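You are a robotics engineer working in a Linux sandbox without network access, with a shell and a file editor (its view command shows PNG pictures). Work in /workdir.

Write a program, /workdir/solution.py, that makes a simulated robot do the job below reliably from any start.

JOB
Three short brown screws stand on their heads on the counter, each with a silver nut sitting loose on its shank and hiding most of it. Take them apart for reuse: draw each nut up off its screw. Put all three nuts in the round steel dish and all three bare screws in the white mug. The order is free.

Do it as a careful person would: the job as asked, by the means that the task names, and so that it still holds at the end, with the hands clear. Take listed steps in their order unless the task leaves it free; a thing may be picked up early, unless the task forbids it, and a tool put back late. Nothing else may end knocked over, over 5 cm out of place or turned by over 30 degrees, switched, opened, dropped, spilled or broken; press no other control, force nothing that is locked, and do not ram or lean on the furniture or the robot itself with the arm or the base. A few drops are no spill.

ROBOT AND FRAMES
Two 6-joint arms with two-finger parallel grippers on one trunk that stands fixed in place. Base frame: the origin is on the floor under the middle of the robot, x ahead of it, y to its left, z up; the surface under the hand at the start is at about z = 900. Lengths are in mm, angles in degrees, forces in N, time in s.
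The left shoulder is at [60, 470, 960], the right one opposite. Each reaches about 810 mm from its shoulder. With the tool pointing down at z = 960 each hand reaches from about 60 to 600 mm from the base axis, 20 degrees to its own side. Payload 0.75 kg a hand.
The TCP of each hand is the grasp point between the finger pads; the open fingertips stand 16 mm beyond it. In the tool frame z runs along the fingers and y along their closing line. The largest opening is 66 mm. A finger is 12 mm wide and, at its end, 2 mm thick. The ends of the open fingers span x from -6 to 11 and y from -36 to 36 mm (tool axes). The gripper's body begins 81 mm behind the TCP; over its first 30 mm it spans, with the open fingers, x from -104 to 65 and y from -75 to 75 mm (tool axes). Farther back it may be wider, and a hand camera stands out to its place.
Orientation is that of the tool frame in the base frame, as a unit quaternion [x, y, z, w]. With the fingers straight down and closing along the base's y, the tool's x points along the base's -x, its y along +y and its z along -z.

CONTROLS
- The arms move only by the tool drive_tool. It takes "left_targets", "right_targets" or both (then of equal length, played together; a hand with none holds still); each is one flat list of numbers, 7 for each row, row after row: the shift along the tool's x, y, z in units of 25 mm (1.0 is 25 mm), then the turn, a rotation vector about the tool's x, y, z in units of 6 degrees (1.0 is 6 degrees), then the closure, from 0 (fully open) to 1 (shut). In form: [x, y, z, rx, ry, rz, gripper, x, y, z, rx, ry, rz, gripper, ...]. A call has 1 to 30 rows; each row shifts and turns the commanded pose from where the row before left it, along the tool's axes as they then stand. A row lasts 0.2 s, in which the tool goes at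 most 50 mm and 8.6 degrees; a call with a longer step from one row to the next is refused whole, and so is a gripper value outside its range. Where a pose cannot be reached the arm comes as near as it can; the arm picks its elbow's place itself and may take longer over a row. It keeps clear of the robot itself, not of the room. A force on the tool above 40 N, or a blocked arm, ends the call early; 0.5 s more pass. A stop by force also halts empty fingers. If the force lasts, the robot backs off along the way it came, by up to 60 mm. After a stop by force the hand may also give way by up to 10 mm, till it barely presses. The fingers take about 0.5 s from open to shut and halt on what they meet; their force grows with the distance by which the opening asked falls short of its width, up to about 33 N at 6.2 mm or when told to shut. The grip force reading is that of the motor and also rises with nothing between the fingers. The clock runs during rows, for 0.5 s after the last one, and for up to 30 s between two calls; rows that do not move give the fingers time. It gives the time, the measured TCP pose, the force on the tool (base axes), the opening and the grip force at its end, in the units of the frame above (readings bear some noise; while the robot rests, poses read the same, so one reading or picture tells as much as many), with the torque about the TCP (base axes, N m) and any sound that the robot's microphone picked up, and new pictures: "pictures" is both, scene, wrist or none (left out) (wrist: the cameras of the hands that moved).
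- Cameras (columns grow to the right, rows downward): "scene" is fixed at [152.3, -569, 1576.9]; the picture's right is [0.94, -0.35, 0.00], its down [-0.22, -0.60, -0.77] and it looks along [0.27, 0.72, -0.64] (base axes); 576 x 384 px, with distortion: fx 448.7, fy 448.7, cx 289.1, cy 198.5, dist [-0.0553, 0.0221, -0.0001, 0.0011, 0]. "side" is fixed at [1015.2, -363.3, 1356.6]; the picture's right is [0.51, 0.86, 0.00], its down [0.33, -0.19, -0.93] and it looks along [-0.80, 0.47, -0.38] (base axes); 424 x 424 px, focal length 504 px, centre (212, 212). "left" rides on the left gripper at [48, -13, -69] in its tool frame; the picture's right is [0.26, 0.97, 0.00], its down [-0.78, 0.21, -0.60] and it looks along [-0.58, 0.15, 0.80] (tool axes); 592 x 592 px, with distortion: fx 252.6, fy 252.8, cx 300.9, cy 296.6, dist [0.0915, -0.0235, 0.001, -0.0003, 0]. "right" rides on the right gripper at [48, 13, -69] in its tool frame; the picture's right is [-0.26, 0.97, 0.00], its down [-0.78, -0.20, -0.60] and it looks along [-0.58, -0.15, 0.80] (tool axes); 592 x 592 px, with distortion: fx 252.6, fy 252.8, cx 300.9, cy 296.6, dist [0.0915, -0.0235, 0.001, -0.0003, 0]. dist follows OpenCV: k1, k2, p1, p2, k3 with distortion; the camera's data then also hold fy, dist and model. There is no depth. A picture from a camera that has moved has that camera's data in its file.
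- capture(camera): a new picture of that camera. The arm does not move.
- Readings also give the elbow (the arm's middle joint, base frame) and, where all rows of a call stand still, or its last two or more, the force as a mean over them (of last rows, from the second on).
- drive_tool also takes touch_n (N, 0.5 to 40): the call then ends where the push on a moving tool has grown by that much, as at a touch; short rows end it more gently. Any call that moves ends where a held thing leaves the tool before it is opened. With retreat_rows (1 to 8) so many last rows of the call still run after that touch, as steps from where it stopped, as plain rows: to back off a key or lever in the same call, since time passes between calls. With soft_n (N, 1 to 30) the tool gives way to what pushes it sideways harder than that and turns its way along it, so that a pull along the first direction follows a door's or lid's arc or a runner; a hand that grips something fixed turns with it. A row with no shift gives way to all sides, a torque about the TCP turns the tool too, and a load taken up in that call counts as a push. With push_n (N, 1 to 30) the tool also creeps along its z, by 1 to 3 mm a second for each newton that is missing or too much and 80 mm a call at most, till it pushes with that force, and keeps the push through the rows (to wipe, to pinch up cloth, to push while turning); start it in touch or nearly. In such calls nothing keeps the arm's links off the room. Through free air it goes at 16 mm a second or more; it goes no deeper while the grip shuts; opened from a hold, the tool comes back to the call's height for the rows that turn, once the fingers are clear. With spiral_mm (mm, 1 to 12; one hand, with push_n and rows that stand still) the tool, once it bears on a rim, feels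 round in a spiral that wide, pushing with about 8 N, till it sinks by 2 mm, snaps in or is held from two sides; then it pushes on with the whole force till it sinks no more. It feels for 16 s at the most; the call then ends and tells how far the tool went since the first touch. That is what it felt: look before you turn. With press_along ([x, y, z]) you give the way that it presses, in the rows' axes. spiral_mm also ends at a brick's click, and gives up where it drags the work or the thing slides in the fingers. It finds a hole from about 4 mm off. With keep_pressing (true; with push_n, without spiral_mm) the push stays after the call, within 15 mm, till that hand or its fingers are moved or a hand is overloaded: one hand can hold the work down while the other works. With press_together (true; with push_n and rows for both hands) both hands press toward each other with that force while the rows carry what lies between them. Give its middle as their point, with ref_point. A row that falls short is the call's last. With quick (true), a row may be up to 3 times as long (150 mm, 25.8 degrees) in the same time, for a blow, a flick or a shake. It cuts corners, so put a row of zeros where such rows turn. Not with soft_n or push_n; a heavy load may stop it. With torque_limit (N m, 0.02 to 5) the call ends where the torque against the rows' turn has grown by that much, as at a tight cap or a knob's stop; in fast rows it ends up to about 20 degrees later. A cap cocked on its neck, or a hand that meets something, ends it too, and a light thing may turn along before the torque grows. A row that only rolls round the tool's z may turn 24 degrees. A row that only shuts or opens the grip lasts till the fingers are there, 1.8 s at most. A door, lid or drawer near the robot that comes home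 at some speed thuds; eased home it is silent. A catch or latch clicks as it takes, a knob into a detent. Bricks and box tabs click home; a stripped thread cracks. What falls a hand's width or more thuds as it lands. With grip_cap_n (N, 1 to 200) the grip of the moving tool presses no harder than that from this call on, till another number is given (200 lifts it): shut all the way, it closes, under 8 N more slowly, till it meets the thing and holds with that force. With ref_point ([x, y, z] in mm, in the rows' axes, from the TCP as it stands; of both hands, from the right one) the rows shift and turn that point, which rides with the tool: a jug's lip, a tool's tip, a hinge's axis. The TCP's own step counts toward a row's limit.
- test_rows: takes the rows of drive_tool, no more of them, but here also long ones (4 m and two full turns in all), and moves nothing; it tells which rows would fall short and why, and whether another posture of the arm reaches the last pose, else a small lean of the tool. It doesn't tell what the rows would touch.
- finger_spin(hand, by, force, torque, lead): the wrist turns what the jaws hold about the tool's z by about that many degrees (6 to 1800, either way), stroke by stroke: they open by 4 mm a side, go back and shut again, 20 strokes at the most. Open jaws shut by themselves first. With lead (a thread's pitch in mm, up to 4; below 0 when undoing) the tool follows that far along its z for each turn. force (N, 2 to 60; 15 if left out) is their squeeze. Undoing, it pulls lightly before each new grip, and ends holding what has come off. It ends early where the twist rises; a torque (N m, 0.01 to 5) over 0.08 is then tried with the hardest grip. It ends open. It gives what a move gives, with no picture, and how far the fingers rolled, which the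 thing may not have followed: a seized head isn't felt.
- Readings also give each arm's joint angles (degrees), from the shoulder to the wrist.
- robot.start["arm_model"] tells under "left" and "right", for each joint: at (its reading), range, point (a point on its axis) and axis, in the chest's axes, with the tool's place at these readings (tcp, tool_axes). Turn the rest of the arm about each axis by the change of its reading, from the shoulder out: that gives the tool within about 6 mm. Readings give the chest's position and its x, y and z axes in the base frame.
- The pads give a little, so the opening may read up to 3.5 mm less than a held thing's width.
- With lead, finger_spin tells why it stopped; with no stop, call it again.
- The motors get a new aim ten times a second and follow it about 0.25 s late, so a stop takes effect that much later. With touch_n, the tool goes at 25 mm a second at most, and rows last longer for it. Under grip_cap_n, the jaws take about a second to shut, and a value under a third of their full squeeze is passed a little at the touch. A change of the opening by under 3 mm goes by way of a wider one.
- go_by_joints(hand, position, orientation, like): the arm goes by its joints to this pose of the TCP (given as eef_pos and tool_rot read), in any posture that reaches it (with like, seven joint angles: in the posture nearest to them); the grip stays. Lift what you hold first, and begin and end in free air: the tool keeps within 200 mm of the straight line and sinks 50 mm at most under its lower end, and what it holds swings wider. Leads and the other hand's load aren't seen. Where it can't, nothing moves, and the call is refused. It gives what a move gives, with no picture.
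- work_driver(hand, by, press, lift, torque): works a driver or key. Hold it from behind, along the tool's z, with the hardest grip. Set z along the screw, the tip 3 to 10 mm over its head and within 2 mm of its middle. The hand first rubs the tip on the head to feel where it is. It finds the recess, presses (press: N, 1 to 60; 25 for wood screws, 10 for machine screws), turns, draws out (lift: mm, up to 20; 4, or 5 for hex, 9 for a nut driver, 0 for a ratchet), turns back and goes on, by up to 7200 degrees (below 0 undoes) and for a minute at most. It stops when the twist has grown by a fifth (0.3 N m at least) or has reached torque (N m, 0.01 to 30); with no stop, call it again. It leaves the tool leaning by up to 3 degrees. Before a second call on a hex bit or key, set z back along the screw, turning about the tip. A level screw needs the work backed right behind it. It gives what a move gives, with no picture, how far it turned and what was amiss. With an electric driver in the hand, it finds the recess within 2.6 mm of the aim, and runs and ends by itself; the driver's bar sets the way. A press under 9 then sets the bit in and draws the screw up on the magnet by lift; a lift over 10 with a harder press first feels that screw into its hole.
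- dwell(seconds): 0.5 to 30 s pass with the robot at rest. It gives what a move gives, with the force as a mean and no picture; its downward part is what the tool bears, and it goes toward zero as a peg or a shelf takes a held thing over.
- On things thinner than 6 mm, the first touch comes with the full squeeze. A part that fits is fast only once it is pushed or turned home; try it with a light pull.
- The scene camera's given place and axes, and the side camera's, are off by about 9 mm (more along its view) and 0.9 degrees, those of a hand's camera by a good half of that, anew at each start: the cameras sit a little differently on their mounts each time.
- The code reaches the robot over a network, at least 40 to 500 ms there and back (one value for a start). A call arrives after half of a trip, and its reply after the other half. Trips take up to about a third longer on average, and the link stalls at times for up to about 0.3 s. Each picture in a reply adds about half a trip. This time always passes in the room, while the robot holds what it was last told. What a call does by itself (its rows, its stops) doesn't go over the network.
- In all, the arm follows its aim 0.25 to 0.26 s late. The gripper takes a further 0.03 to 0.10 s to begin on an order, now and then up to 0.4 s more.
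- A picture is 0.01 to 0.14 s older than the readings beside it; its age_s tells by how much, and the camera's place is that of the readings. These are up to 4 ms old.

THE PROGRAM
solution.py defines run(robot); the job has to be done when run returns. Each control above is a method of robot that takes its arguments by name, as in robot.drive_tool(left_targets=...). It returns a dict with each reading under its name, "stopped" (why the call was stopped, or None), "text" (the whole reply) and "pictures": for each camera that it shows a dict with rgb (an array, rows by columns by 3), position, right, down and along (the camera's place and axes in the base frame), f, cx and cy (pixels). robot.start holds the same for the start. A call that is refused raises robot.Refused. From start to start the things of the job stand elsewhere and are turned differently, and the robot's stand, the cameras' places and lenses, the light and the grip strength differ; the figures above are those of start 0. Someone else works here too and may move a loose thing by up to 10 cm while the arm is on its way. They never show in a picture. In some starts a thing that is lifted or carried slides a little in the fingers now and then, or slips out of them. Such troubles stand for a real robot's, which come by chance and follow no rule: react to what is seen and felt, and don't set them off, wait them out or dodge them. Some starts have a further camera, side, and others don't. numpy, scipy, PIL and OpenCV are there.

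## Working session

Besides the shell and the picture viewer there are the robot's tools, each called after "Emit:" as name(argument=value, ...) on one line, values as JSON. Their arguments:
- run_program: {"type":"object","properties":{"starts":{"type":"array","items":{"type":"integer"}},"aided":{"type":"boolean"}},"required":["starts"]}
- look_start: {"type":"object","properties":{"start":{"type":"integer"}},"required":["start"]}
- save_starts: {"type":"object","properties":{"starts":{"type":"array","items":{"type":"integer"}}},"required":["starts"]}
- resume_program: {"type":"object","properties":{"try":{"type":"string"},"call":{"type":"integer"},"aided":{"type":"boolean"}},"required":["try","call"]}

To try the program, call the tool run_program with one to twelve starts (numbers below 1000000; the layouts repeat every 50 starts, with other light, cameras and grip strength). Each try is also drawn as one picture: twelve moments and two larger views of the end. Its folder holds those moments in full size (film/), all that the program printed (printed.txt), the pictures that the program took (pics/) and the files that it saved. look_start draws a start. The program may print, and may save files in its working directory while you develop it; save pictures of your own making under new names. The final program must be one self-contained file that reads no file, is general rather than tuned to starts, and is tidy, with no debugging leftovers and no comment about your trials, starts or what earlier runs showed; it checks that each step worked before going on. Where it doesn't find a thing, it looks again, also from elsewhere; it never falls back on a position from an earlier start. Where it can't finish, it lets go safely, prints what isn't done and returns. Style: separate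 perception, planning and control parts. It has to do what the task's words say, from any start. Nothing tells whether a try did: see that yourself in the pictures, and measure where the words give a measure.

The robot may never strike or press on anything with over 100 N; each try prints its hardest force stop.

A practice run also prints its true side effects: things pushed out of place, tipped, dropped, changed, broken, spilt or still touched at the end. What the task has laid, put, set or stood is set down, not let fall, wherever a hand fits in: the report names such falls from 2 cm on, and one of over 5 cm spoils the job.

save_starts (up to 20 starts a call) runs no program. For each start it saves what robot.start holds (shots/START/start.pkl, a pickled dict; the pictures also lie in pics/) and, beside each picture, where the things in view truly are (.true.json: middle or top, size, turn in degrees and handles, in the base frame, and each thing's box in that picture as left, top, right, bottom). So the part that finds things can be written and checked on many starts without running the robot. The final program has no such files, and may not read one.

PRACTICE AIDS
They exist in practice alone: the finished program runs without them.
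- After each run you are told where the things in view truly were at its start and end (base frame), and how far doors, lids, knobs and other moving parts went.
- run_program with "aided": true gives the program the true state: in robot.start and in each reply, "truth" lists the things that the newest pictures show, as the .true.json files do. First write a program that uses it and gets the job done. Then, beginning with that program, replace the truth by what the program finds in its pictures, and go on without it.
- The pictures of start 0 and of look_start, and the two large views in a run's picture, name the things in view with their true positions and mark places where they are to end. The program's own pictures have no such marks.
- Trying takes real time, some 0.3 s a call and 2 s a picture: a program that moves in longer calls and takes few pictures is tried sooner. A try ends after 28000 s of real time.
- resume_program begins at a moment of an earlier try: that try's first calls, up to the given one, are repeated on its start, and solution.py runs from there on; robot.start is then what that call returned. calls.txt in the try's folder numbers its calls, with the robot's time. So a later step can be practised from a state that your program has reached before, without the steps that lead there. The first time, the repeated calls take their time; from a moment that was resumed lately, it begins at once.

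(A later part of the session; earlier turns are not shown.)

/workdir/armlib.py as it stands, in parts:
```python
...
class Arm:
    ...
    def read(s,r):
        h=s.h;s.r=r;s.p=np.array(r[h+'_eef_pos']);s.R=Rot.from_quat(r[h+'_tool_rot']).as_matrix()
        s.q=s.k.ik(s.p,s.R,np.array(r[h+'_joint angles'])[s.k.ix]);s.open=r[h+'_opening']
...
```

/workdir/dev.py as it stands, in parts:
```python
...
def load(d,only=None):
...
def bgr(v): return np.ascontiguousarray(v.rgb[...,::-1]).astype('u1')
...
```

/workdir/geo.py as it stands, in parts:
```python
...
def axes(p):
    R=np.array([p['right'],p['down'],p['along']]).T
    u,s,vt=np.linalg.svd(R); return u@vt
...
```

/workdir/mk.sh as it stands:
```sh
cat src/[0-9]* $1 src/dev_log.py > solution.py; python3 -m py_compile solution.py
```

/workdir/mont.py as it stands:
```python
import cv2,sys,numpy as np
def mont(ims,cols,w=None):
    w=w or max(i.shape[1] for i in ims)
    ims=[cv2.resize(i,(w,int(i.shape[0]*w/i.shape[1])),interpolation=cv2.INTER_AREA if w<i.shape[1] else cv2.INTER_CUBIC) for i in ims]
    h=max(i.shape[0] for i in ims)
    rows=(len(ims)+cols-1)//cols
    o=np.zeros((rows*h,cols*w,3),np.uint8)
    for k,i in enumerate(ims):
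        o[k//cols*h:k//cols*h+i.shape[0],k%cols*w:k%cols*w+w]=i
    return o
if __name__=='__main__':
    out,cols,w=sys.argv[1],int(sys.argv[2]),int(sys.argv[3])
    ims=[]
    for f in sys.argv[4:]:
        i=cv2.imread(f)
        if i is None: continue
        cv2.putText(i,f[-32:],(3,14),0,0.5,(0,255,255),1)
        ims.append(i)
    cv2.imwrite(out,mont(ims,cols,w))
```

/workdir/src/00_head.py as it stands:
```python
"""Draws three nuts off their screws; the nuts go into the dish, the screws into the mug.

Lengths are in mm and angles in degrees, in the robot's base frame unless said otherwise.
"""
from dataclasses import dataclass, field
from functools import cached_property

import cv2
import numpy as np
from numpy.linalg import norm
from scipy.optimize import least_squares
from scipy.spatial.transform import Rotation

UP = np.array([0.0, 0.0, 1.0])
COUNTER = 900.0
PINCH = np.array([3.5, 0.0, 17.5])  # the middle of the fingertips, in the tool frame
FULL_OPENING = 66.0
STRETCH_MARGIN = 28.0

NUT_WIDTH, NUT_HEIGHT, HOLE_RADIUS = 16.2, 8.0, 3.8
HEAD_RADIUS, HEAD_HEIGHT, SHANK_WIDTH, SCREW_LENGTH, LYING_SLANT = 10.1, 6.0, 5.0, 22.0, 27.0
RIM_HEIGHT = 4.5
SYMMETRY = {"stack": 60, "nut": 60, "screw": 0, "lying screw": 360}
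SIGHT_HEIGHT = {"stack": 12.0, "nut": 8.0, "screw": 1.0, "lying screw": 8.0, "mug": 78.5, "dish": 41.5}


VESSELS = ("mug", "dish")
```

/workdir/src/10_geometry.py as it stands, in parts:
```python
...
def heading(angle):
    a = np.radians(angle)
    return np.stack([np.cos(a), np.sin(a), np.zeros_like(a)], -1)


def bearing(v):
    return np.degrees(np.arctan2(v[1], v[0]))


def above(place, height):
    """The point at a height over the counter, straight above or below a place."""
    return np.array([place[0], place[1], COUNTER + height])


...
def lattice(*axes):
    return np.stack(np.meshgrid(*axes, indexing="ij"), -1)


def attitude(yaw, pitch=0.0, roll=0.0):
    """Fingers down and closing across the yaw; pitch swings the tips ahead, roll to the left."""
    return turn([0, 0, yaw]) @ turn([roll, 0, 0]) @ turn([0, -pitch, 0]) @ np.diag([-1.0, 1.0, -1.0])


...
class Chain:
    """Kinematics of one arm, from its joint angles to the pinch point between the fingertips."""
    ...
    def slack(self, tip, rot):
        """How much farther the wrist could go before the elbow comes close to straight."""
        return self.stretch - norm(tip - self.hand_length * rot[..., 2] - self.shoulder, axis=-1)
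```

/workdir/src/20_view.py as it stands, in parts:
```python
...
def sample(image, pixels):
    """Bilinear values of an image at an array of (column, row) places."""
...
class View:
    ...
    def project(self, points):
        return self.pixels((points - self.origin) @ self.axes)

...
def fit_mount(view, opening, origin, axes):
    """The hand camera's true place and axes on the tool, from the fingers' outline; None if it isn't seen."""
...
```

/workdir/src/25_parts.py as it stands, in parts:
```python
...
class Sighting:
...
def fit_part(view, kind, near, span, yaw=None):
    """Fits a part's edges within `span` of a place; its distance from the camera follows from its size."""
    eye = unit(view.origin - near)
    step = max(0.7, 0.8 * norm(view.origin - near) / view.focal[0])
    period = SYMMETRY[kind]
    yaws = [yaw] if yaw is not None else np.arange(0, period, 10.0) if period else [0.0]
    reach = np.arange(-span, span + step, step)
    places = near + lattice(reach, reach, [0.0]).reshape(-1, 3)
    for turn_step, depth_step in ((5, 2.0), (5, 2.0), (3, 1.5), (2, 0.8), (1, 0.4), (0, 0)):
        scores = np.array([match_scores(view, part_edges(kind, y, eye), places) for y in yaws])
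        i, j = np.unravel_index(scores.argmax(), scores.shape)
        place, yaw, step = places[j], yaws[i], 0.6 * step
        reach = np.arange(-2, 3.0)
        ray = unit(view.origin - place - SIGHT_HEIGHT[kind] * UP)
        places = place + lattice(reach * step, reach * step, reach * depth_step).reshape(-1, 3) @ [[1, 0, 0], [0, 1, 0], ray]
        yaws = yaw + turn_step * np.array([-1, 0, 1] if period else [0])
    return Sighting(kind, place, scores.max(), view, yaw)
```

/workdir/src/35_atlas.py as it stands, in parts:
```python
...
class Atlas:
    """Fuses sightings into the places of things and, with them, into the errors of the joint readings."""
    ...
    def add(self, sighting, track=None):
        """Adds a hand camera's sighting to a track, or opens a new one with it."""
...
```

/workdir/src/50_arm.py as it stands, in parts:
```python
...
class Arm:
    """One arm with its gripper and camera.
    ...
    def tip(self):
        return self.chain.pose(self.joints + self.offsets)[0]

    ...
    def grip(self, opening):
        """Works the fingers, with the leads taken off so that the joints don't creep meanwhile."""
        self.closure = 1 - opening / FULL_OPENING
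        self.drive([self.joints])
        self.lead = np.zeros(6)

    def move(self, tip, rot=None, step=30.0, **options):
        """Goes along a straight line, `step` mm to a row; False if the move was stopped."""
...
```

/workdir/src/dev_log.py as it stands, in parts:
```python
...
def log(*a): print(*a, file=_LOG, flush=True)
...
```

```bash
cd /workdir && cat > t4.py <<'E'
from dev import *
for d in sorted(glob.glob('runs/006*')):
    start,V,M=pickle.load(open(d+'/log.pkl','rb'))
    for s in('left','right'):
        R=[r for r in V if r['side']==s and (r.get('tag') or '').startswith('z')]
        print(d,s)
        print(' read',' '.join('%5.1f'%(r['tip'][2]-900) for r in R))
        print(' vis ',' '.join('%5.1f'%(r['tip'][2]-r['near'][2]) for r in R))
        print(' Fz  ',' '.join('%5.1f'%(r['F'][2]) for r in R[:12]))
        print(' grips',[( round(float(r['tip'][2]-r['near'][2]),1),round(float(V[n+1]['tip'][2]-r['tip'][2]),1),V[n+1]['opening']) for n,r in enumerate(V) if r['side']==s and (r.get('tag') or '').startswith('pre')])
E
python3 t4.py
```

```text
runs/006_start0 left
 read  16.7  11.4   9.2   5.1   1.3   0.1  -2.6  -3.4  -4.1  -4.3  -4.3  -3.1   1.2   2.7   4.7  14.5  14.8  25.0  35.9  44.8  60.1  47.4  36.7  24.8  17.9
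 vis   16.6  12.3   9.9   6.1   2.3  -0.0  -1.4  -2.2  -2.5  -2.4  -2.8  -1.8   2.1   4.3   6.0  15.0  15.7  24.5  36.8  44.7  58.8  46.5  36.8  23.6  17.7
 Fz     6.5   2.9   5.5   5.7   5.2   1.0   5.4   4.8   6.1  16.2   7.1  -6.7
 grips [(1.3, -1.4, 19.5), (3.5, 0.3, 15.5), (8.8, -0.5, 15.3), (9.9, -0.1, 15.3), (10.0, 0.3, 15.2)]
runs/006_start0 right
 read  16.4  12.0   7.7   6.9   1.9   1.1  -3.0  -4.3  -4.9  -5.0  -4.9  -3.3  -0.3   5.1   8.3  13.5  17.1  24.5  35.8  44.9  59.8  48.0  35.8  24.8  17.5
 vis   17.9  13.6   9.9   8.7   4.7   3.5  -0.2  -1.5  -2.1  -2.2  -2.1  -0.5   2.2   7.2  11.0  15.0  18.6  26.1  37.0  44.6  59.0  47.7  35.5  26.0  19.0
 Fz     6.2   5.8   4.1   6.2   6.1   2.6   5.0   4.7   9.1  12.3  -2.7  -7.4
 grips [(1.5, -0.6, 19.2), (4.9, -0.4, 15.2), (6.7, -0.3, 15.3), (7.8, -0.3, 15.3), (9.6, -0.0, 15.3)]
runs/006_start13 left
 read  18.1  12.2   7.6   5.7   1.7   1.0  -2.4  -3.8  -5.1  -5.2  -5.2  -3.3  -2.4   4.8   8.2  12.5  16.6  24.4  38.7  44.6  58.3  48.5  35.0  26.8  16.5
 vis   19.1  13.5   8.8   7.3   4.0   2.8  -0.6  -2.3  -2.7  -3.2  -3.4  -1.2  -0.3   6.7   9.7  13.7  17.5  24.6  38.1  46.1  58.0  49.3  34.8  27.4  17.4
 Fz     7.1   6.9   5.3   6.0   6.4   6.2   4.1   0.8   5.0  18.2   3.2  -8.7
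 grips [(1.6, -0.3, 19.4), (5.4, -0.7, 15.1), (7.1, -0.5, 15.1), (8.6, -0.1, 15.1), (7.5, -0.1, 15.1)]
runs/006_start13 right
 read  16.0  11.2   9.1   5.4   2.0  -1.5  -2.9  -3.4  -3.1  -3.1  -3.8  -3.5  -2.1   3.5   9.4  12.0  16.0  25.3  35.5  44.0  60.8  45.9  35.0  25.2  16.9
 vis   16.9  12.0  10.0   6.0   2.7  -0.1  -1.6  -2.1  -2.1  -2.1  -1.8  -1.5  -0.4   4.6  10.2  13.0  16.7  25.6  35.1  43.7  59.5  44.5  34.3  24.8  17.2
 Fz     4.7   5.5   6.6   6.1   5.4   2.9   0.4  -1.9  13.4  17.1   8.9  -6.0
 grips [(1.3, -0.5, 19.4), (3.3, -0.4, 19.1), (5.6, -0.3, 16.7), (6.6, -0.3, 15.1), (9.3, -1.3, 15.5)]
runs/006_start2 left
 read  17.2  11.9   8.9   4.8   1.9   0.0  -1.6  -3.9  -5.2  -5.1  -5.0  -2.0  -0.3   2.8   8.1  12.6  16.8  25.3  34.9  45.4  60.0  49.3  35.3  25.2  16.7
 vis   17.7  12.7  10.1   6.6   4.1   2.1   0.4  -1.5  -3.0  -3.0  -2.3   0.3   1.8   5.2   9.6  13.5  17.9  25.4  35.0  44.7  56.6  47.5  35.4  24.9  17.6
 Fz     6.5   4.9   6.0   6.1   4.9   3.8   5.8   4.6  13.8  16.7   0.8  -7.2
 grips [(2.9, -0.1, 19.2), (7.0, -0.8, 15.4), (6.9, -0.9, 15.4), (7.6, -0.4, 15.4), (10.8, -0.4, 15.2)]
runs/006_start2 right
 read  17.1  12.2   8.0   5.8   1.2   0.4  -1.4  -3.2  -4.6  -4.7  -4.7  -3.4  -0.1   6.8   7.6  12.4  18.2  23.8  35.0  45.9  59.6  46.0  34.4  25.4  17.2
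 vis   18.3  14.0   9.8   7.6   3.6   2.5   0.9  -0.6  -2.1  -2.3  -2.6  -1.3   2.3   8.6   9.1  13.9  19.2  24.9  34.8  44.2  58.5  45.3  34.1  25.7  18.0
 Fz     6.0   5.8   6.5   5.7   5.2  -1.5   4.5   5.5   9.0  11.4   4.1  -7.8
 grips [(1.2, -0.6, 19.6), (2.4, -0.6, 19.2), (5.4, 0.1, 15.2), (10.0, -0.2, 15.4), (9.4, -0.2, 15.4)]
runs/006_start9 left
 read  18.4  15.6  10.6   3.7   0.9   0.1  -1.6  -2.3  -4.8  -5.4  -3.4  -2.6  -0.8   5.1  10.2  11.1  16.9  24.4  36.4  45.2  60.1  50.7  34.9  25.8  15.9
 vis   20.2  17.0  12.5   6.1   3.2   2.7   1.0   0.9  -1.6  -2.0   0.1   0.7   1.4   7.2  12.0  13.1  17.9  24.7  36.4  44.2  57.9  49.6  34.6  26.5  16.9
 Fz     4.2   3.5   5.7   1.7   1.3   2.5   0.2   1.3   6.0   3.6  -6.7  -5.8
 grips [(2.5, -0.2, 19.1), (8.8, -0.6, 15.4), (5.4, -0.0, 15.4), (8.3, 0.1, 15.4), (15.2, -0.2, 4.0)]
runs/006_start9 right
 read  17.9  12.1   7.7   5.8   1.8   0.2  -2.7  -5.0  -4.9  -5.2  -4.9  -0.2   0.8   4.7   8.5  11.5  17.9  24.8  35.6  45.9  59.4  48.0  35.9  25.5  17.1
 vis   18.6  13.2   9.4   7.2   3.2   2.5  -0.7  -3.2  -2.6  -3.2  -2.7   2.0   2.9   7.1  10.3  12.6  19.1  24.9  35.3  44.1  57.2  46.3  34.5  24.8  17.5
 Fz     7.0   1.5   7.1  -0.2   5.5   4.4   4.4   0.6  -1.5   9.2  -2.1  -4.9
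 grips [(2.0, -0.3, 19.4), (5.0, -0.4, 15.2), (4.3, -0.2, 15.2), (5.5, -1.0, 15.2), (9.3, -0.2, 15.2)]
```

```bash
cd /workdir && cat > t5.py <<'E'
from dev import *
ims=[]
for d in ['runs/004_start2','runs/004_start5']:
    _,vs,_=load(d,lambda r:r['tip'][2]>1100)
    print([(v.n,v.side[0],np.round(v.tip).tolist()) for v in vs])
    for v in vs[:8]:
        im=bgr(v);cv2.putText(im,'%d %s %s'%(v.n,v.side,np.round(v.tip)),(5,25),0,.8,(0,0,255),2);ims.append(im)
cv2.imwrite('v/a.png',mont(ims,4,380))
E
python3 t5.py
```

```text
[(0, 'l', [329.0, 332.0, 1140.0]), (1, 'l', [335.0, 109.0, 1129.0]), (2, 'l', [431.0, 129.0, 1128.0]), (3, 'l', [428.0, 332.0, 1129.0]), (7, 'r', [330.0, -331.0, 1140.0]), (8, 'r', [335.0, -108.0, 1129.0]), (9, 'r', [431.0, -130.0, 1125.0]), (10, 'r', [428.0, -332.0, 1131.0])]
[(0, 'l', [329.0, 331.0, 1141.0]), (1, 'l', [337.0, 108.0, 1125.0]), (2, 'l', [430.0, 130.0, 1126.0]), (3, 'l', [429.0, 332.0, 1132.0]), (7, 'r', [331.0, -329.0, 1134.0]), (8, 'r', [335.0, -109.0, 1129.0]), (9, 'r', [430.0, -129.0, 1125.0]), (10, 'r', [430.0, -330.0, 1127.0])]
```

View /workdir/v/a.png

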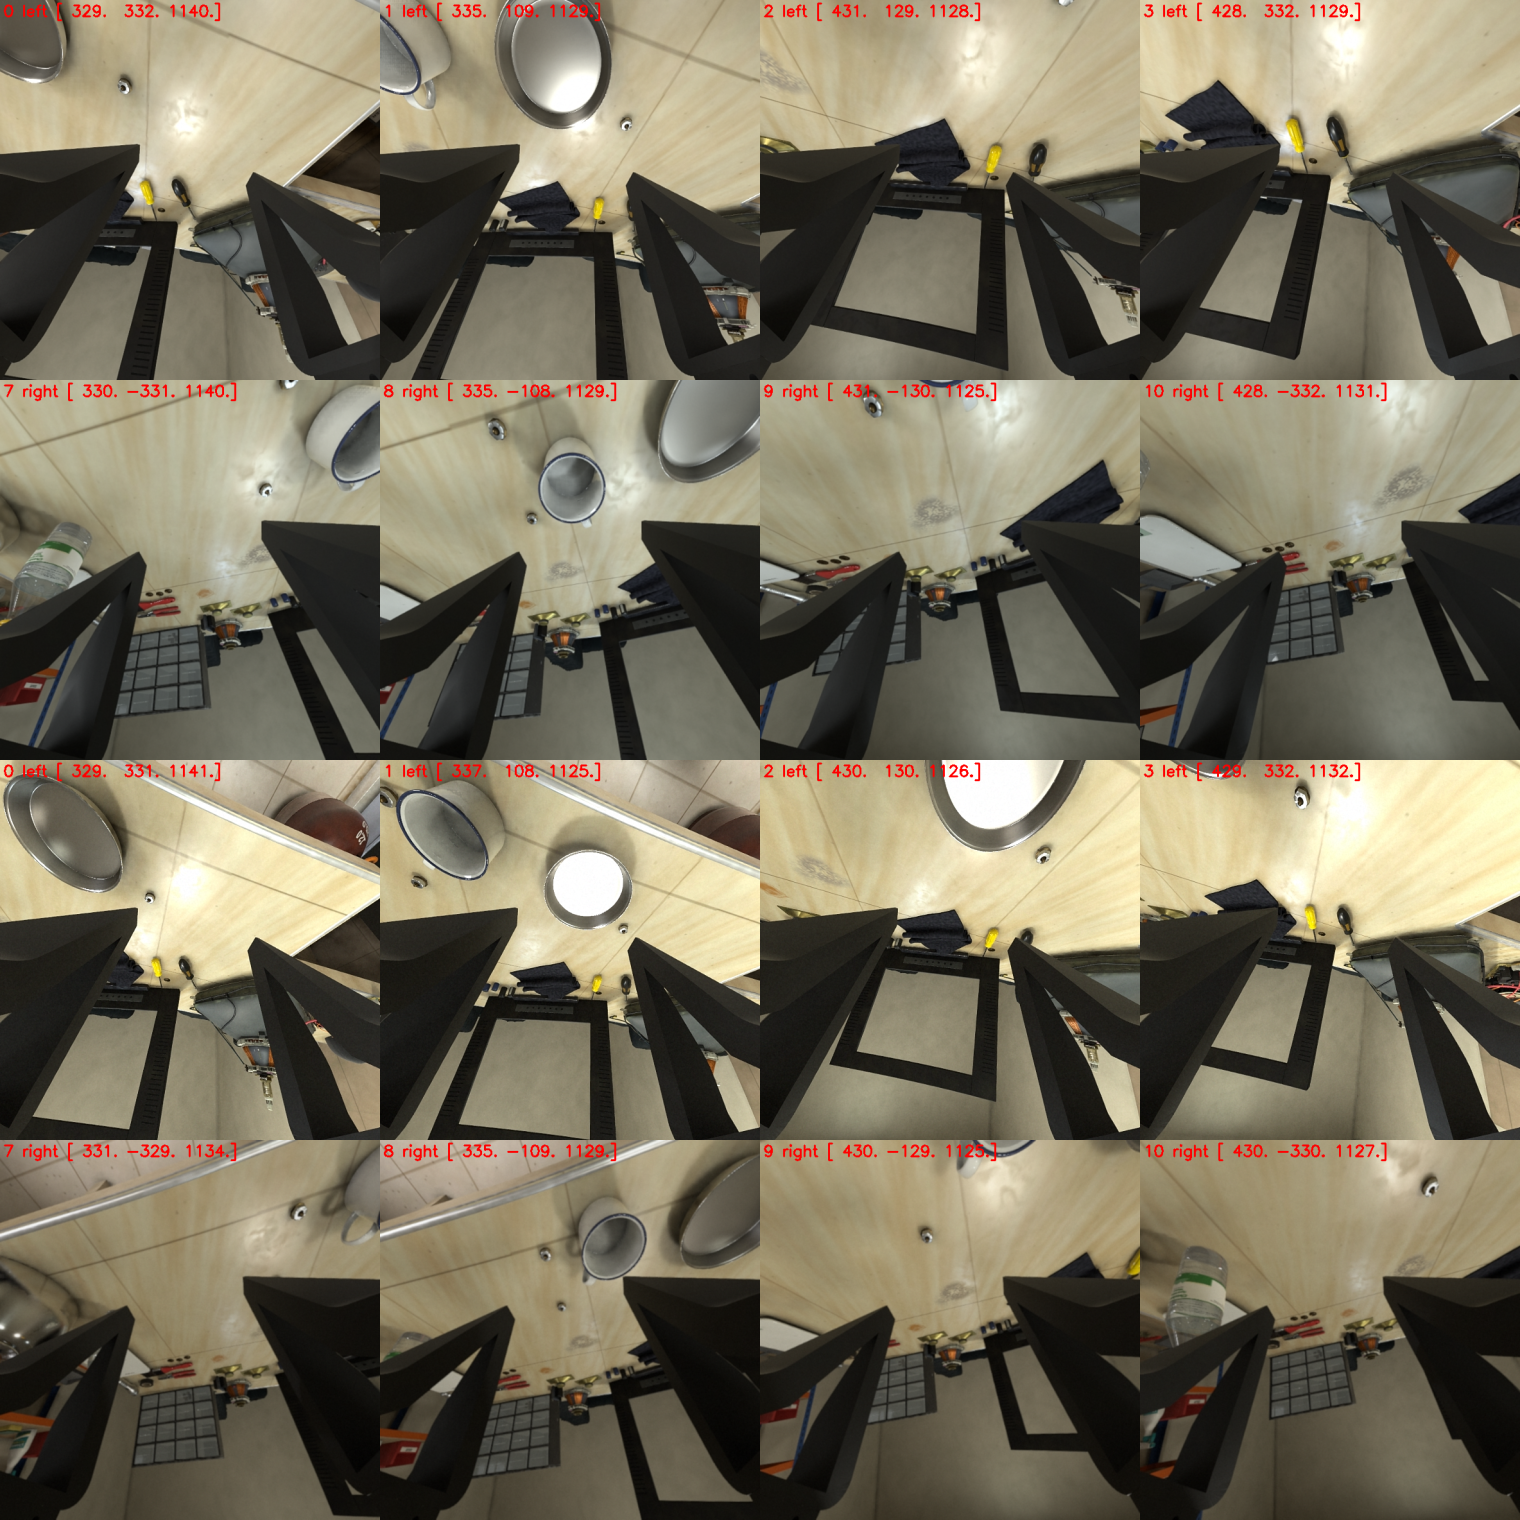

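```bash
cd /workdir && cat > t6.py <<'E'
from dev import *
ims=[]
G=lattice(np.arange(720,150,-2.),np.arange(450,-450,-2.),[907.])[:,:,0]
for d in sorted(glob.glob('runs/004*')):
    _,vs,_=load(d,lambda r:r['tip'][2]>1100 and abs(r['tip'][1])<120)
    for v in vs[:2]:
        px=v.project(G);im=(sample(v.rgb,px)*(sample(v.clear,px)>.99)[...,None])[...,::-1].astype('u1').copy()
        cv2.putText(im,'%s %d'%(d[-7:],v.n),(5,15),0,.5,(0,0,255),1);ims.append(im)
cv2.imwrite('v/a.png',mont(ims,4))
E
python3 t6.py
```

```text
(no output)
```

View /workdir/v/a.png

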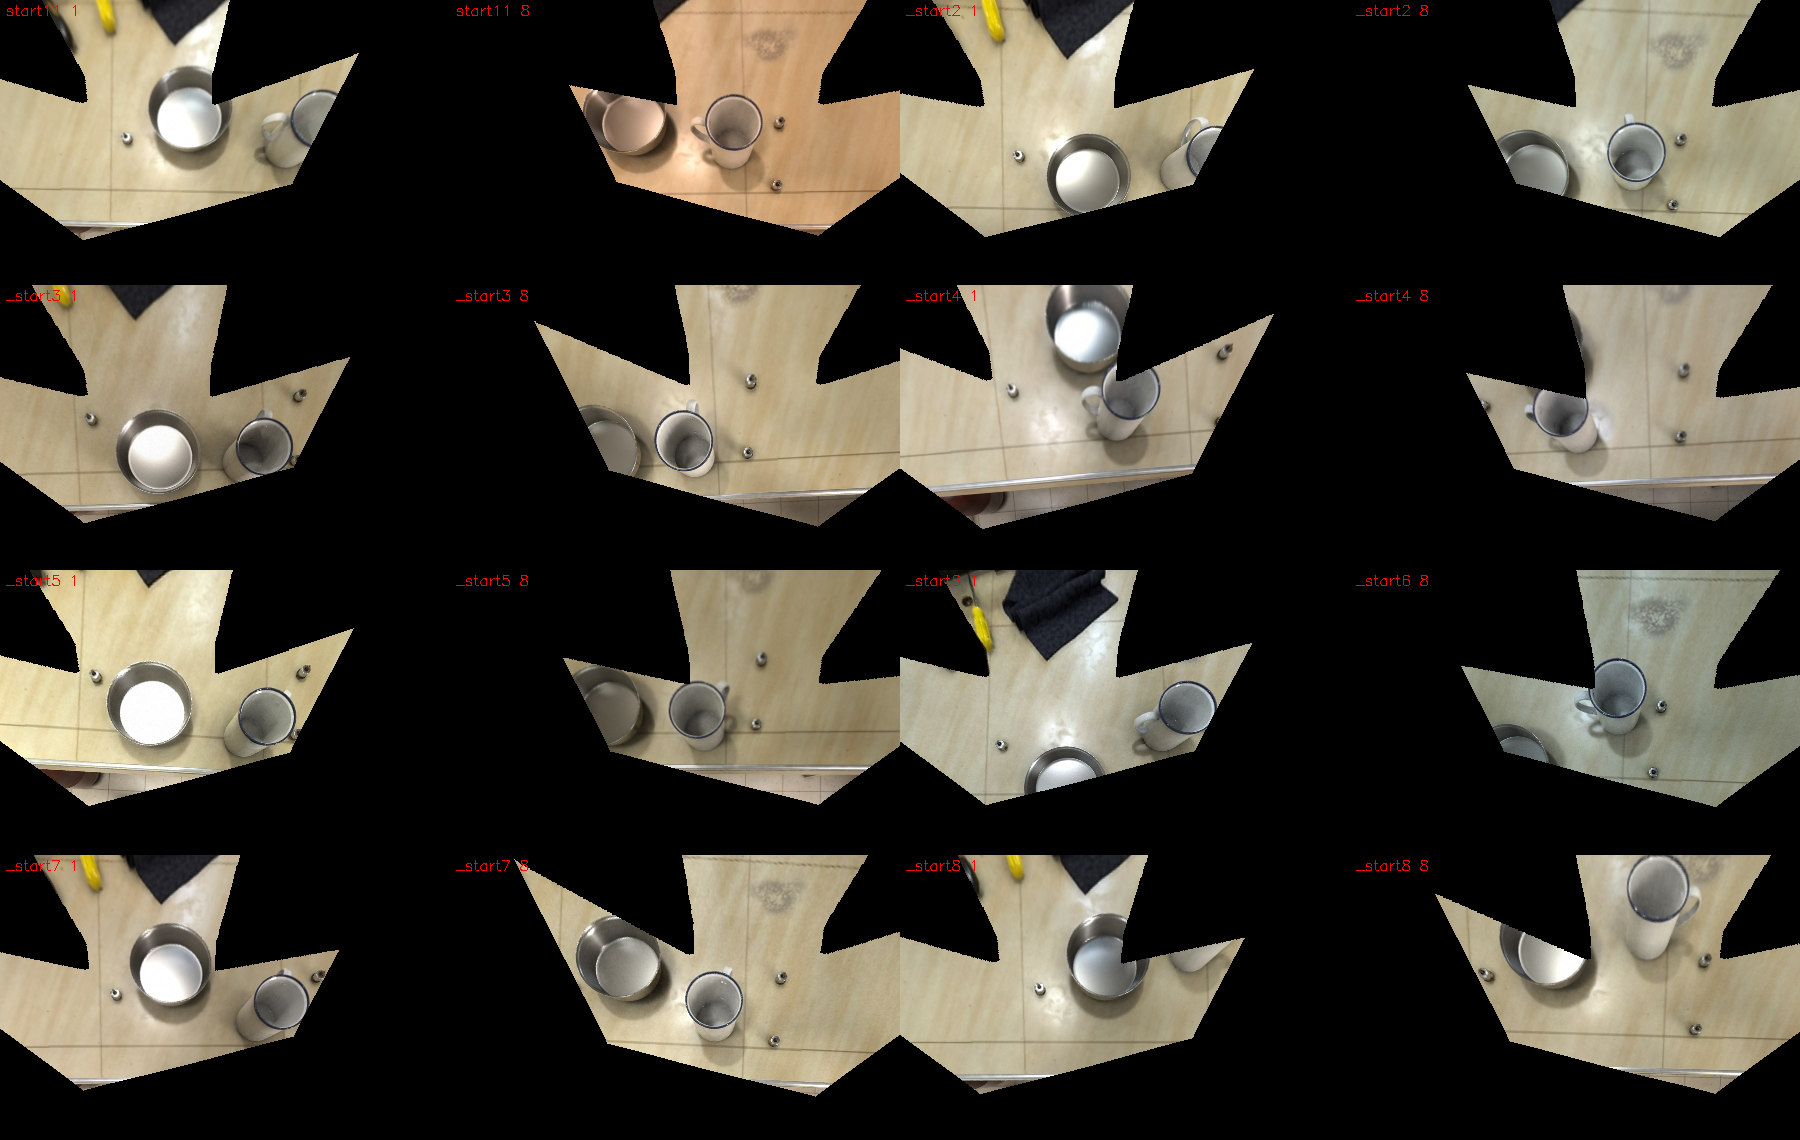

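```bash
cd /workdir && python3 - <<'E'
from dev import *
start,_,_=load('runs/006_start0',[])
for s in('left','right'):
    c=Chain(start,s);print(c.limits.T,c.zero,c.shoulder,c.hand_length,c.stretch);print(c.points.T,c.axes.T)
E
cat > exp4.py <<'E'
def run(robot):
    A={s:Arm(robot,s) for s in ('left','right')};at=Atlas(list(A.values()))
    T={t['name']:t for t in robot.start['truth']}
    N=[t['centre'] for t in robot.start['truth'] if t['name']=='nut']
    def look(a,tag):
        v=a.look();_VIEWS[-1]['tag']=tag
        T.update({t['name']:t for t in _VIEWS[-1]['truth']});_VIEWS[-1]['T']=dict(mug=mug(),dish=dish(),myaw=T['enamel mug']['yaw']);return v
    def mug():
        t=T['enamel mug'];return above(t['centre']-16*heading(t['yaw']),0)
    def dish(): return above(T['steel parts dish']['centre'],0)
    def pose(a,f):
        for p in range(0,60,5):
            R=attitude(bearing(f(attitude(0))-a.chain.shoulder),p)
            if a.chain.slack(f(R),R)>0:return f(R),R
    for s,g in (('left',1),('right',-1)):
        A[s].move(np.array([330,g*330,1130.]),attitude(0,5))
    for s,g in (('left',1),('right',-1)):
        a=A[s];v=a.look();a.mount=fit_mount(v,a.opening,*a.stated_mount);look(a,'survey')
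        for x,y,p in ((420,300,27),(430,120,27),(310,110,0)):
            a.move(np.array([x,g*y,1130.]),attitude(0,p));look(a,'survey')
        cs=[c for c in N if c[1]*g>0]
        if cs:
            c=above(min(cs),0);tr=None
            for h in (150,110,70):
                a.move(*pose(a,lambda R:(tr.place if tr else c)-h*R[:,2]));v=look(a,'hover');tr=at.add(fit_part(v,'stack',tr.place if tr else c,6 if tr else 25),tr)
        a.grip(15 if g>0 else 4)
        a.move(a.tip+60*UP)
        for nm,P,hh in (('dish',dish,41),('mug',mug,78)):
            for D in (240,160):
                q=pose(a,lambda R:P()+hh*UP-R@(a.mount[0]+D*np.array([-.12,0,.99])))
                if q and q[0][2]>1005:a.move(*q);look(a,nm)
        P=dish if g>0 else mug
        q=pose(a,lambda R:P()+78*UP-18*R[:,2])
        if q:
            R=q[1];a.move(*q);look(a,'close')
            if g>0:
                a.move(P()+40*UP,R,step=10);look(a,'in');a.move(*q)
            elif R[2,2]<-.97:
                for d in (30,40,50,55,60,65):
                    a.move(P()+80*UP+d*R[:,2]+3*R[:,0],R,step=5);m0=mug();look(a,'in');m1=mug();a.grip(66);o=a.opening;look(a,'in');log('DEPTH',d,980-a.tip[2],'maxopen',o,m1-m0,mug()-m1,R[2,2]);a.grip(4)
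                for sg in (1,-1):
                    a.move(P()+80*UP+50*R[:,2]+sg*25*R[:,0],R,step=3);look(a,'in');log('SIDE',sg,980-a.tip[2],(a.tip-mug()-80*UP)@R)
                a.move(P()+80*UP+50*R[:,2],R,step=3)
                a.move(P()+78*UP-18*R[:,2],R,step=10)
            a.move(a.tip-30*R[:,2])
        a.grip(66)
        a.move(np.array([330,g*330,1130.]),attitude(0,5))
E
python3 - <<'E'
s=open('/workdir/src/25_parts.py').read()
s=s.replace('''    return Sighting(kind, place, scores.max(), view, yaw)''','''    swelling = BLUR_SWELLING * norm(view.origin - place) / view.focal[0] / NUT_WIDTH
    return Sighting(kind, place - ray * swelling * norm(view.origin - place), scores.max(), view, yaw)''')
open('/workdir/src/25_parts.py','w').write(s)
s=open('/workdir/src/00_head.py').read()
s=s.replace('RIM_HEIGHT = 4.5\n','RIM_HEIGHT = 4.5\nBLUR_SWELLING = 1.1\n').replace('"screw": 1.0','"screw": 4.5')
open('/workdir/src/00_head.py','w').write(s)
E
sh mk.sh exp4.py
```

```text
[[-175. -104.    2. -175. -105. -175.]
 [ 175.   70.  178.  175.  126.  175.]] [ -0.1  -18.89  89.27   0.04 110.05  -0.14] [ 60. 470. 960.] 217.33643242933192 577.8731270655078
[[  60.    60.    19.2  207.6  301.8  301. ]
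 [ 470.   470.   469.9  470.3  470.4  470.4]
 [ 912.   960.  1263.1 1330.3 1363.9 1259.1]] [[ 0.   -0.   -0.   -0.94 -0.    0.01]
 [ 0.    1.    1.   -0.    1.    0.  ]
 [-1.    0.    0.   -0.34 -0.    1.  ]]
[[-175. -104.    2. -175. -105. -175.]
 [ 175.   70.  178.  175.  126.  175.]] [ 59.76  16.64  46.49  -0.04 117.6   59.58] [  60. -470.  960.] 217.3459470065931 577.8831172206678
[[  60.    60.   132.   221.9  266.8  266.2]
 [-470.  -470.  -346.5 -192.4 -115.3 -116.5]
 [ 911.9  960.  1230.4 1320.8 1366.  1261.2]] [[ 0.   -0.86 -0.86  0.45 -0.86 -0.01]
 [ 0.    0.5   0.5   0.77  0.5  -0.01]
 [ 1.    0.    0.    0.45 -0.   -1.  ]]
```

Emit:
run_program(starts=[1,10,12,14,15,16,17,18], aided=true)

```text
start 1: the program ran to its end; ended at 104 s after 63 calls; force stops 0; side effects: none; picture: runs/007_start1/film.png
truly, at the start (base frame, mm): nut middle [490.0, -160.0, 910.0], turned -90.0 degrees; steel parts dish middle [522.0, 90.0, 921.0], turned -63.0 degrees; tube screw middle [490.0, -160.0, 911.0], turned -90.0 degrees; enamel mug middle [528.0, -77.0, 940.0], turned -3.0 degrees; nut middle [360.0, -150.0, 910.0], turned -90.0 degrees; tube screw middle [360.0, -150.0, 911.0], turned -90.0 degrees; nut middle [450.0, 260.0, 910.0], turned -90.0 degrees; tube screw middle [450.0, 260.0, 911.0], turned -90.0 degrees; kettle lid middle [378.0, -705.0, 1037.0], turned 180.0 degrees; stove kettle middle [395.0, -705.0, 1012.0], turned 180.0 degrees; lid middle [490.0, -555.0, 1110.0], turned -90.0 degrees; water bottle middle [490.0, -555.0, 1006.0], turned -90.0 degrees
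truly, at the end (base frame, mm): nut middle [490.0, -160.0, 910.0], turned -90.0 degrees; steel parts dish middle [522.0, 90.0, 921.0], turned -63.0 degrees; tube screw middle [490.0, -160.0, 911.0], turned -90.0 degrees; enamel mug middle [528.0, -77.0, 940.0], turned -3.0 degrees; nut middle [360.0, -150.0, 910.0], turned -90.0 degrees; tube screw middle [360.0, -150.0, 911.0], turned -90.0 degrees; nut middle [450.0, 260.0, 910.0], turned -90.0 degrees; tube screw middle [450.0, 260.0, 911.0], turned -90.0 degrees; lid middle [490.0, -555.0, 1110.0], turned -90.0 degrees; water bottle middle [490.0, -555.0, 1006.0], turned -90.0 degrees; kettle lid middle [378.0, -705.0, 1037.0], turned 180.0 degrees; stove kettle middle [395.0, -705.0, 1012.0], turned 180.0 degrees; flat screwdriver middle [727.0, 437.0, 912.0], turned 32.0 degrees

start 10: the program ran to its end; ended at 131 s after 99 calls; force stops 0; side effects: none; picture: runs/007_start10/film.png
truly, at the start (base frame, mm): nut middle [490.0, -260.0, 910.0], turned -90.0 degrees; steel parts dish middle [525.0, 52.0, 921.0], turned -179.0 degrees; tube screw middle [490.0, -260.0, 911.0], turned -90.0 degrees; enamel mug middle [361.0, -96.0, 940.0], turned -70.0 degrees; nut middle [360.0, -250.0, 910.0], turned -90.0 degrees; tube screw middle [360.0, -250.0, 911.0], turned -90.0 degrees; nut middle [450.0, 160.0, 910.0], turned -90.0 degrees; tube screw middle [450.0, 160.0, 911.0], turned -90.0 degrees
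truly, at the end (base frame, mm): nut middle [490.0, -260.0, 910.0], turned -90.0 degrees; steel parts dish middle [525.0, 52.0, 921.0], turned -179.0 degrees; tube screw middle [490.0, -260.0, 911.0], turned -90.0 degrees; enamel mug middle [354.0, -82.0, 940.0], turned -67.0 degrees; nut middle [360.0, -250.0, 910.0], turned -90.0 degrees; tube screw middle [360.0, -250.0, 911.0], turned -90.0 degrees; nut middle [450.0, 160.0, 910.0], turned -90.0 degrees; tube screw middle [450.0, 160.0, 911.0], turned -90.0 degrees; lid middle [490.0, -655.0, 1110.0], turned -90.0 degrees; water bottle middle [490.0, -655.0, 1006.0], turned -90.0 degrees; flat screwdriver middle [727.0, 337.0, 912.0], turned 32.0 degrees

start 12: the program ran to its end; ended at 130 s after 99 calls; force stops 0; side effects: none; picture: runs/007_start12/film.png
truly, at the start (base frame, mm): nut middle [440.0, -260.0, 910.0], turned -90.0 degrees; steel parts dish middle [309.0, 3.0, 921.0], turned -87.0 degrees; tube screw middle [440.0, -260.0, 911.0], turned -90.0 degrees; enamel mug middle [438.0, -153.0, 940.0], turned -19.0 degrees; nut middle [310.0, -250.0, 910.0], turned -90.0 degrees; tube screw middle [310.0, -250.0, 911.0], turned -90.0 degrees; nut middle [400.0, 160.0, 910.0], turned -90.0 degrees; tube screw middle [400.0, 160.0, 911.0], turned -90.0 degrees; rubber wedge middle [706.0, 625.0, 1052.0], turned -149.0 degrees; flat screwdriver middle [677.0, 337.0, 912.0], turned 32.0 degrees
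truly, at the end (base frame, mm): nut middle [440.0, -260.0, 910.0], turned -90.0 degrees; steel parts dish middle [309.0, 3.0, 921.0], turned -87.0 degrees; tube screw middle [440.0, -260.0, 911.0], turned -90.0 degrees; enamel mug middle [413.0, -119.0, 940.0], turned -20.0 degrees; nut middle [310.0, -250.0, 910.0], turned -90.0 degrees; tube screw middle [310.0, -250.0, 911.0], turned -90.0 degrees; nut middle [400.0, 160.0, 910.0], turned -90.0 degrees; tube screw middle [400.0, 160.0, 911.0], turned -90.0 degrees; water bottle middle [440.0, -655.0, 1006.0], turned -90.0 degrees; flat screwdriver middle [677.0, 337.0, 912.0], turned 32.0 degrees; cross-head screwdriver middle [726.0, 230.0, 913.0], turned 16.0 degrees

start 14: the program ran to its end; ended at 96 s after 61 calls; force stops 0; side effects: none; picture: runs/007_start14/film.png
truly, at the start (base frame, mm): nut middle [490.0, -260.0, 910.0], turned -90.0 degrees; steel parts dish middle [398.0, 32.0, 921.0], turned -20.0 degrees; tube screw middle [490.0, -260.0, 911.0], turned -90.0 degrees; enamel mug middle [520.0, -131.0, 940.0], turned 174.0 degrees; nut middle [360.0, -250.0, 910.0], turned -90.0 degrees; tube screw middle [360.0, -250.0, 911.0], turned -90.0 degrees; nut middle [450.0, 160.0, 910.0], turned -90.0 degrees; tube screw middle [450.0, 160.0, 911.0], turned -90.0 degrees
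truly, at the end (base frame, mm): nut middle [490.0, -260.0, 910.0], turned -90.0 degrees; steel parts dish middle [398.0, 32.0, 921.0], turned -20.0 degrees; tube screw middle [490.0, -260.0, 911.0], turned -90.0 degrees; enamel mug middle [520.0, -131.0, 940.0], turned 174.0 degrees; nut middle [360.0, -250.0, 910.0], turned -90.0 degrees; tube screw middle [360.0, -250.0, 911.0], turned -90.0 degrees; nut middle [450.0, 160.0, 910.0], turned -90.0 degrees; tube screw middle [450.0, 160.0, 911.0], turned -90.0 degrees; lid middle [490.0, -655.0, 1110.0], turned -90.0 degrees; water bottle middle [490.0, -655.0, 1006.0], turned -90.0 degrees

start 15: the program ran to its end; ended at 135 s after 99 calls; force stops 0; side effects: mug was pushed out of place; mug is still touched; picture: runs/007_start15/film.png
truly, at the start (base frame, mm): nut middle [440.0, -160.0, 910.0], turned -90.0 degrees; steel parts dish middle [401.0, 132.0, 921.0], turned 81.0 degrees; tube screw middle [440.0, -160.0, 911.0], turned -90.0 degrees; enamel mug middle [419.0, -60.0, 940.0], turned 168.0 degrees; nut middle [310.0, -150.0, 910.0], turned -90.0 degrees; tube screw middle [310.0, -150.0, 911.0], turned -90.0 degrees; nut middle [400.0, 260.0, 910.0], turned -90.0 degrees; tube screw middle [400.0, 260.0, 911.0], turned -90.0 degrees
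truly, at the end (base frame, mm): nut middle [440.0, -160.0, 910.0], turned -90.0 degrees; steel parts dish middle [401.0, 132.0, 921.0], turned 81.0 degrees; tube screw middle [440.0, -160.0, 911.0], turned -90.0 degrees; enamel mug middle [315.0, -323.0, 1161.0], turned 121.0 degrees; nut middle [310.0, -150.0, 910.0], turned -90.0 degrees; tube screw middle [310.0, -150.0, 911.0], turned -90.0 degrees; nut middle [400.0, 260.0, 910.0], turned -90.0 degrees; tube screw middle [400.0, 260.0, 911.0], turned -90.0 degrees; lid middle [440.0, -555.0, 1110.0], turned -90.0 degrees; water bottle middle [440.0, -555.0, 1006.0], turned -90.0 degrees; kettle lid middle [328.0, -705.0, 1037.0], turned 180.0 degrees; stove kettle middle [345.0, -705.0, 1012.0], turned 180.0 degrees

start 16: the program ran to its end; ended at 113 s after 63 calls; force stops 0; side effects: none; picture: runs/007_start16/film.png
truly, at the start (base frame, mm): nut middle [490.0, -160.0, 910.0], turned -90.0 degrees; steel parts dish middle [452.0, 135.0, 921.0], turned -83.0 degrees; tube screw middle [490.0, -160.0, 911.0], turned -90.0 degrees; enamel mug middle [488.0, -55.0, 940.0], turned 68.0 degrees; nut middle [360.0, -150.0, 910.0], turned -90.0 degrees; tube screw middle [360.0, -150.0, 911.0], turned -90.0 degrees; nut middle [450.0, 260.0, 910.0], turned -90.0 degrees; tube screw middle [450.0, 260.0, 911.0], turned -90.0 degrees
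truly, at the end (base frame, mm): nut middle [490.0, -160.0, 910.0], turned -90.0 degrees; steel parts dish middle [452.0, 135.0, 921.0], turned -83.0 degrees; tube screw middle [490.0, -160.0, 911.0], turned -90.0 degrees; enamel mug middle [488.0, -55.0, 940.0], turned 68.0 degrees; nut middle [360.0, -150.0, 910.0], turned -90.0 degrees; tube screw middle [360.0, -150.0, 911.0], turned -90.0 degrees; nut middle [450.0, 260.0, 910.0], turned -90.0 degrees; tube screw middle [450.0, 260.0, 911.0], turned -90.0 degrees; lid middle [490.0, -555.0, 1110.0], turned -90.0 degrees; water bottle middle [490.0, -555.0, 1006.0], turned -90.0 degrees; kettle lid middle [378.0, -705.0, 1037.0], turned 180.0 degrees; stove kettle middle [395.0, -705.0, 1012.0], turned 180.0 degrees; flat screwdriver middle [727.0, 437.0, 912.0], turned 32.0 degrees

start 17: the program ran to its end; ended at 98 s after 61 calls; force stops 0; side effects: none; picture: runs/007_start17/film.png
truly, at the start (base frame, mm): nut middle [540.0, -210.0, 910.0], turned -90.0 degrees; steel parts dish middle [416.0, 76.0, 921.0], turned 105.0 degrees; tube screw middle [540.0, -210.0, 911.0], turned -90.0 degrees; enamel mug middle [556.0, -108.0, 940.0], turned 114.0 degrees; nut middle [410.0, -200.0, 910.0], turned -90.0 degrees; tube screw middle [410.0, -200.0, 911.0], turned -90.0 degrees; nut middle [500.0, 210.0, 910.0], turned -90.0 degrees; tube screw middle [500.0, 210.0, 911.0], turned -90.0 degrees
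truly, at the end (base frame, mm): nut middle [540.0, -210.0, 910.0], turned -90.0 degrees; steel parts dish middle [416.0, 76.0, 921.0], turned 105.0 degrees; tube screw middle [540.0, -210.0, 911.0], turned -90.0 degrees; enamel mug middle [582.0, -15.0, 940.0], turned 114.0 degrees; nut middle [410.0, -200.0, 910.0], turned -90.0 degrees; tube screw middle [410.0, -200.0, 911.0], turned -90.0 degrees; nut middle [500.0, 210.0, 910.0], turned -90.0 degrees; tube screw middle [500.0, 210.0, 911.0], turned -90.0 degrees; lid middle [540.0, -605.0, 1110.0], turned -90.0 degrees; water bottle middle [540.0, -605.0, 1006.0], turned -90.0 degrees; kettle lid middle [428.0, -755.0, 1037.0], turned 180.0 degrees

start 18: the program ran to its end; ended at 146 s after 99 calls; force stops 0; side effects: none; picture: runs/007_start18/film.png
truly, at the start (base frame, mm): nut middle [440.0, -210.0, 910.0], turned -90.0 degrees; steel parts dish middle [405.0, 86.0, 921.0], turned 164.0 degrees; tube screw middle [440.0, -210.0, 911.0], turned -90.0 degrees; enamel mug middle [394.0, -86.0, 940.0], turned 84.0 degrees; nut middle [310.0, -200.0, 910.0], turned -90.0 degrees; tube screw middle [310.0, -200.0, 911.0], turned -90.0 degrees; nut middle [400.0, 210.0, 910.0], turned -90.0 degrees; tube screw middle [400.0, 210.0, 911.0], turned -90.0 degrees
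truly, at the end (base frame, mm): nut middle [440.0, -210.0, 910.0], turned -90.0 degrees; steel parts dish middle [465.0, 36.0, 921.0], turned 165.0 degrees; tube screw middle [440.0, -210.0, 911.0], turned -90.0 degrees; enamel mug middle [393.0, -118.0, 940.0], turned 97.0 degrees; nut middle [310.0, -200.0, 910.0], turned -90.0 degrees; tube screw middle [310.0, -200.0, 911.0], turned -90.0 degrees; nut middle [400.0, 210.0, 910.0], turned -90.0 degrees; tube screw middle [400.0, 210.0, 911.0], turned -90.0 degrees; lid middle [440.0, -605.0, 1110.0], turned -90.0 degrees; water bottle middle [440.0, -605.0, 1006.0], turned -90.0 degrees; flat screwdriver middle [677.0, 387.0, 912.0], turned 32.0 degrees; cross-head screwdriver middle [726.0, 280.0, 913.0], turned 16.0 degrees; kettle lid middle [328.0, -755.0, 1037.0], turned 180.0 degrees
```

```bash
cd /workdir && for s in 10 12 15 18; do echo S$s; grep -h "DEPTH\|SIDE" runs/007_start$s/log.txt | awk '{if($1=="DEPTH"){$3=sprintf("%.1f",$3);$NF=sprintf("%.3f",$NF)}else{$3=sprintf("%.1f",$3)};print}'; done; tail -22 runs/007_start15/log.txt | cut -c1-200
cat > t7.py <<'E'
from dev import *
ims=[]
for d in ['runs/007_start15','runs/007_start1','runs/007_start17']:
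    _,vs,_=load(d,lambda r:r.get('tag') in('dish','mug','close','in'))
    k=[v for v in vs if v.tag!='in']+([v for v in vs if v.tag=='in'][i] for i in ()).__class__.__name__.split('x')[:0]
    if '15' in d: i=[v for v in vs if v.tag=='in'];k+=[i[0],i[5],i[6],i[-2],i[-1]]
    else: k=[v for v in k if (v.side=='left')==(v.tag!='mug')][:5]
    for v in k:
        im=bgr(v);cv2.putText(im,'%s %d %s %s'%(d[-2:],v.n,v.side,v.tag),(5,585),0,1,(0,255,255),2);ims.append(im)
cv2.imwrite('v/a.png',mont(ims[:25],5,320))
E
python3 t7.py
```

```text
S10
DEPTH 30 32.3 maxopen 38.0 [0. 0. 0.] [-2.26 0.9 0. ] -1.000
DEPTH 40 39.6 maxopen 30.4 [1. 0. 0.] [-1.26 1.9 0. ] -1.000
DEPTH 50 48.4 maxopen 19.4 [-1. 0. 0.] [0. 1. 0.] -1.000
DEPTH 55 55.5 maxopen 10.7 [0. 0. 0.] [0. 2. 0.] -1.000
DEPTH 60 58.9 maxopen 7.0 [0. 0. 0.] [-1. 1. 0.] -1.000
DEPTH 65 62.5 maxopen 3.8 [0.26 1.1 0. ] [-0.26 -0.1 0. ] -1.000
SIDE 1 56.2 [10.03 -1.71 56.25]
SIDE -1 46.7 [-5.38 -2.48 46.71]
S12
DEPTH 30 36.4 maxopen 33.0 [0. 0. 0.] [-3.81 2.52 0. ] -1.000
DEPTH 40 44.1 maxopen 24.2 [ 1. -1. 0.] [-3.1 3.74 0. ] -1.000
DEPTH 50 48.5 maxopen 18.3 [0.1 0.26 0. ] [-2.1 3.74 0. ] -1.000
DEPTH 55 50.3 maxopen 17.2 [ 1.1 -0.74 0. ] [-2.1 4.74 0. ] -1.000
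DEPTH 60 61.1 maxopen 3.7 [-3. 3. 0.] [0.1 0.26 0. ] -1.000
DEPTH 65 62.7 maxopen 2.6 [-1.1 0.74 0. ] [-1. 0. 0.] -1.000
SIDE 1 55.2 [10.57 -7.56 55.24]
SIDE -1 46.0 [-11.21 -6.9 46.03]
S15
DEPTH 30 29.6 maxopen 33.7 [0. 0. 0.] [ 0. -1. 0.] -0.985
DEPTH 40 38.7 maxopen 25.5 [1. 1. 0.] [-1.2 -1.81 0. ] -0.985
DEPTH 50 48.0 maxopen 13.9 [0. 1. 0.] [-1.8 -4.19 0. ] -0.985
DEPTH 55 55.8 maxopen 3.7 [-1. -2. 0.] [0. 0. 0.] -0.985
DEPTH 60 56.9 maxopen 3.1 [ 0. -1. 0.] [0. 0. 0.] -0.985
DEPTH 65 60.5 maxopen 2.0 [0. 1. 0.] [0. 0. 0.] -0.985
SIDE 1 61.3 [ 1.6 0.67 61.99]
SIDE -1 46.9 [-0.44 0.59 47.67]
S18
DEPTH 30 35.3 maxopen 36.0 [0. 0. 0.] [ 0.56 -5.05 0. ] -1.000
DEPTH 40 40.2 maxopen 30.8 [0. 1. 0.] [ 0.56 -4.03 0. ] -1.000
DEPTH 50 49.3 maxopen 19.5 [-1. 2. 0.] [ 0.56 -4.01 0. ] -1.000
DEPTH 55 56.5 maxopen 12.8 [-0.72 0. 0. ] [ 2.56 -3.98 0. ] -1.000
DEPTH 60 58.6 maxopen 10.8 [-1. -1. 0.] [ 3. -2. 0.] -1.000
DEPTH 65 62.3 maxopen 5.0 [-1. -2. 0.] [ 0. -1. 0.] -1.000
SIDE 1 53.8 [ 4.95 3.51 53.79]
SIDE -1 47.1 [-13.01 3.39 47.05]
   grip r t 111.6 (66,) 3.1 0.1 [437.3 -64.  923.1]  
   view 36 right
DEPTH 60 56.896441572869435 maxopen 3.1 [ 0. -1.  0.] [0. 0. 0.] -0.9848077530122081
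   grip r t 112.8 (4,) 3.1 0.0 [437.2 -63.9 923.1]  
   move r t 114.2 [437.3 -65.2 915.5] err [1.6 3.8 4.3] F [13.6, 16.6, 17.8] op 1.7  
   view 37 right
   grip r t 116.0 (66,) 2.0 0.0 [438.6 -61.6 919.5]  
   view 38 right
DEPTH 65 60.46088566177252 maxopen 2.0 [0. 1. 0.] [0. 0. 0.] -0.9848077530122081
   grip r t 117.2 (4,) 1.7 0.0 [438.5 -61.8 919.5]  
   move r t 120.2 [420.9 -82.  926.4] err [-0.4 -2.8 -7.7] F [16.8, 18.8, 3.8] op 1.4  
   view 39 right
SIDE 1 61.32557469050096 [ 1.6   0.67 61.99]
   move r t 123.5 [437.3 -67.6 935.1] err [-2.1 -2.7 -2. ] F [-18.0, -19.3, -6.7] op 1.4  
   view 40 right
SIDE -1 46.86600310762435 [-0.44  0.59 47.67]
   move r t 124.8 [435.6 -70.7 930.8] err [-0.5 -1.1 -6.6] F [17.9, 20.3, 1.2] op 1.4  
   move r t 127.5 [427.6 -79.4 995.7] err [ 0.3  1.9 -1.2] F [-2.2, -0.6, -11.2] op 1.4  
   move r t 129.5 [ 424.4  -81.3 1024.1] err [-0.  -0.9 -0. ] F [-1.4, -0.3, -11.9] op 1.4  
   grip r t 130.6 (66,) 1.7 0.0 [ 425.2  -82.5 1022.8]  
   move r t 134.9 [ 330. -330. 1130.] err [-3.1 -6.2  6.1] F [7.7, 5.1, 3.0] op 1.7  
cpu 6.39129998
```

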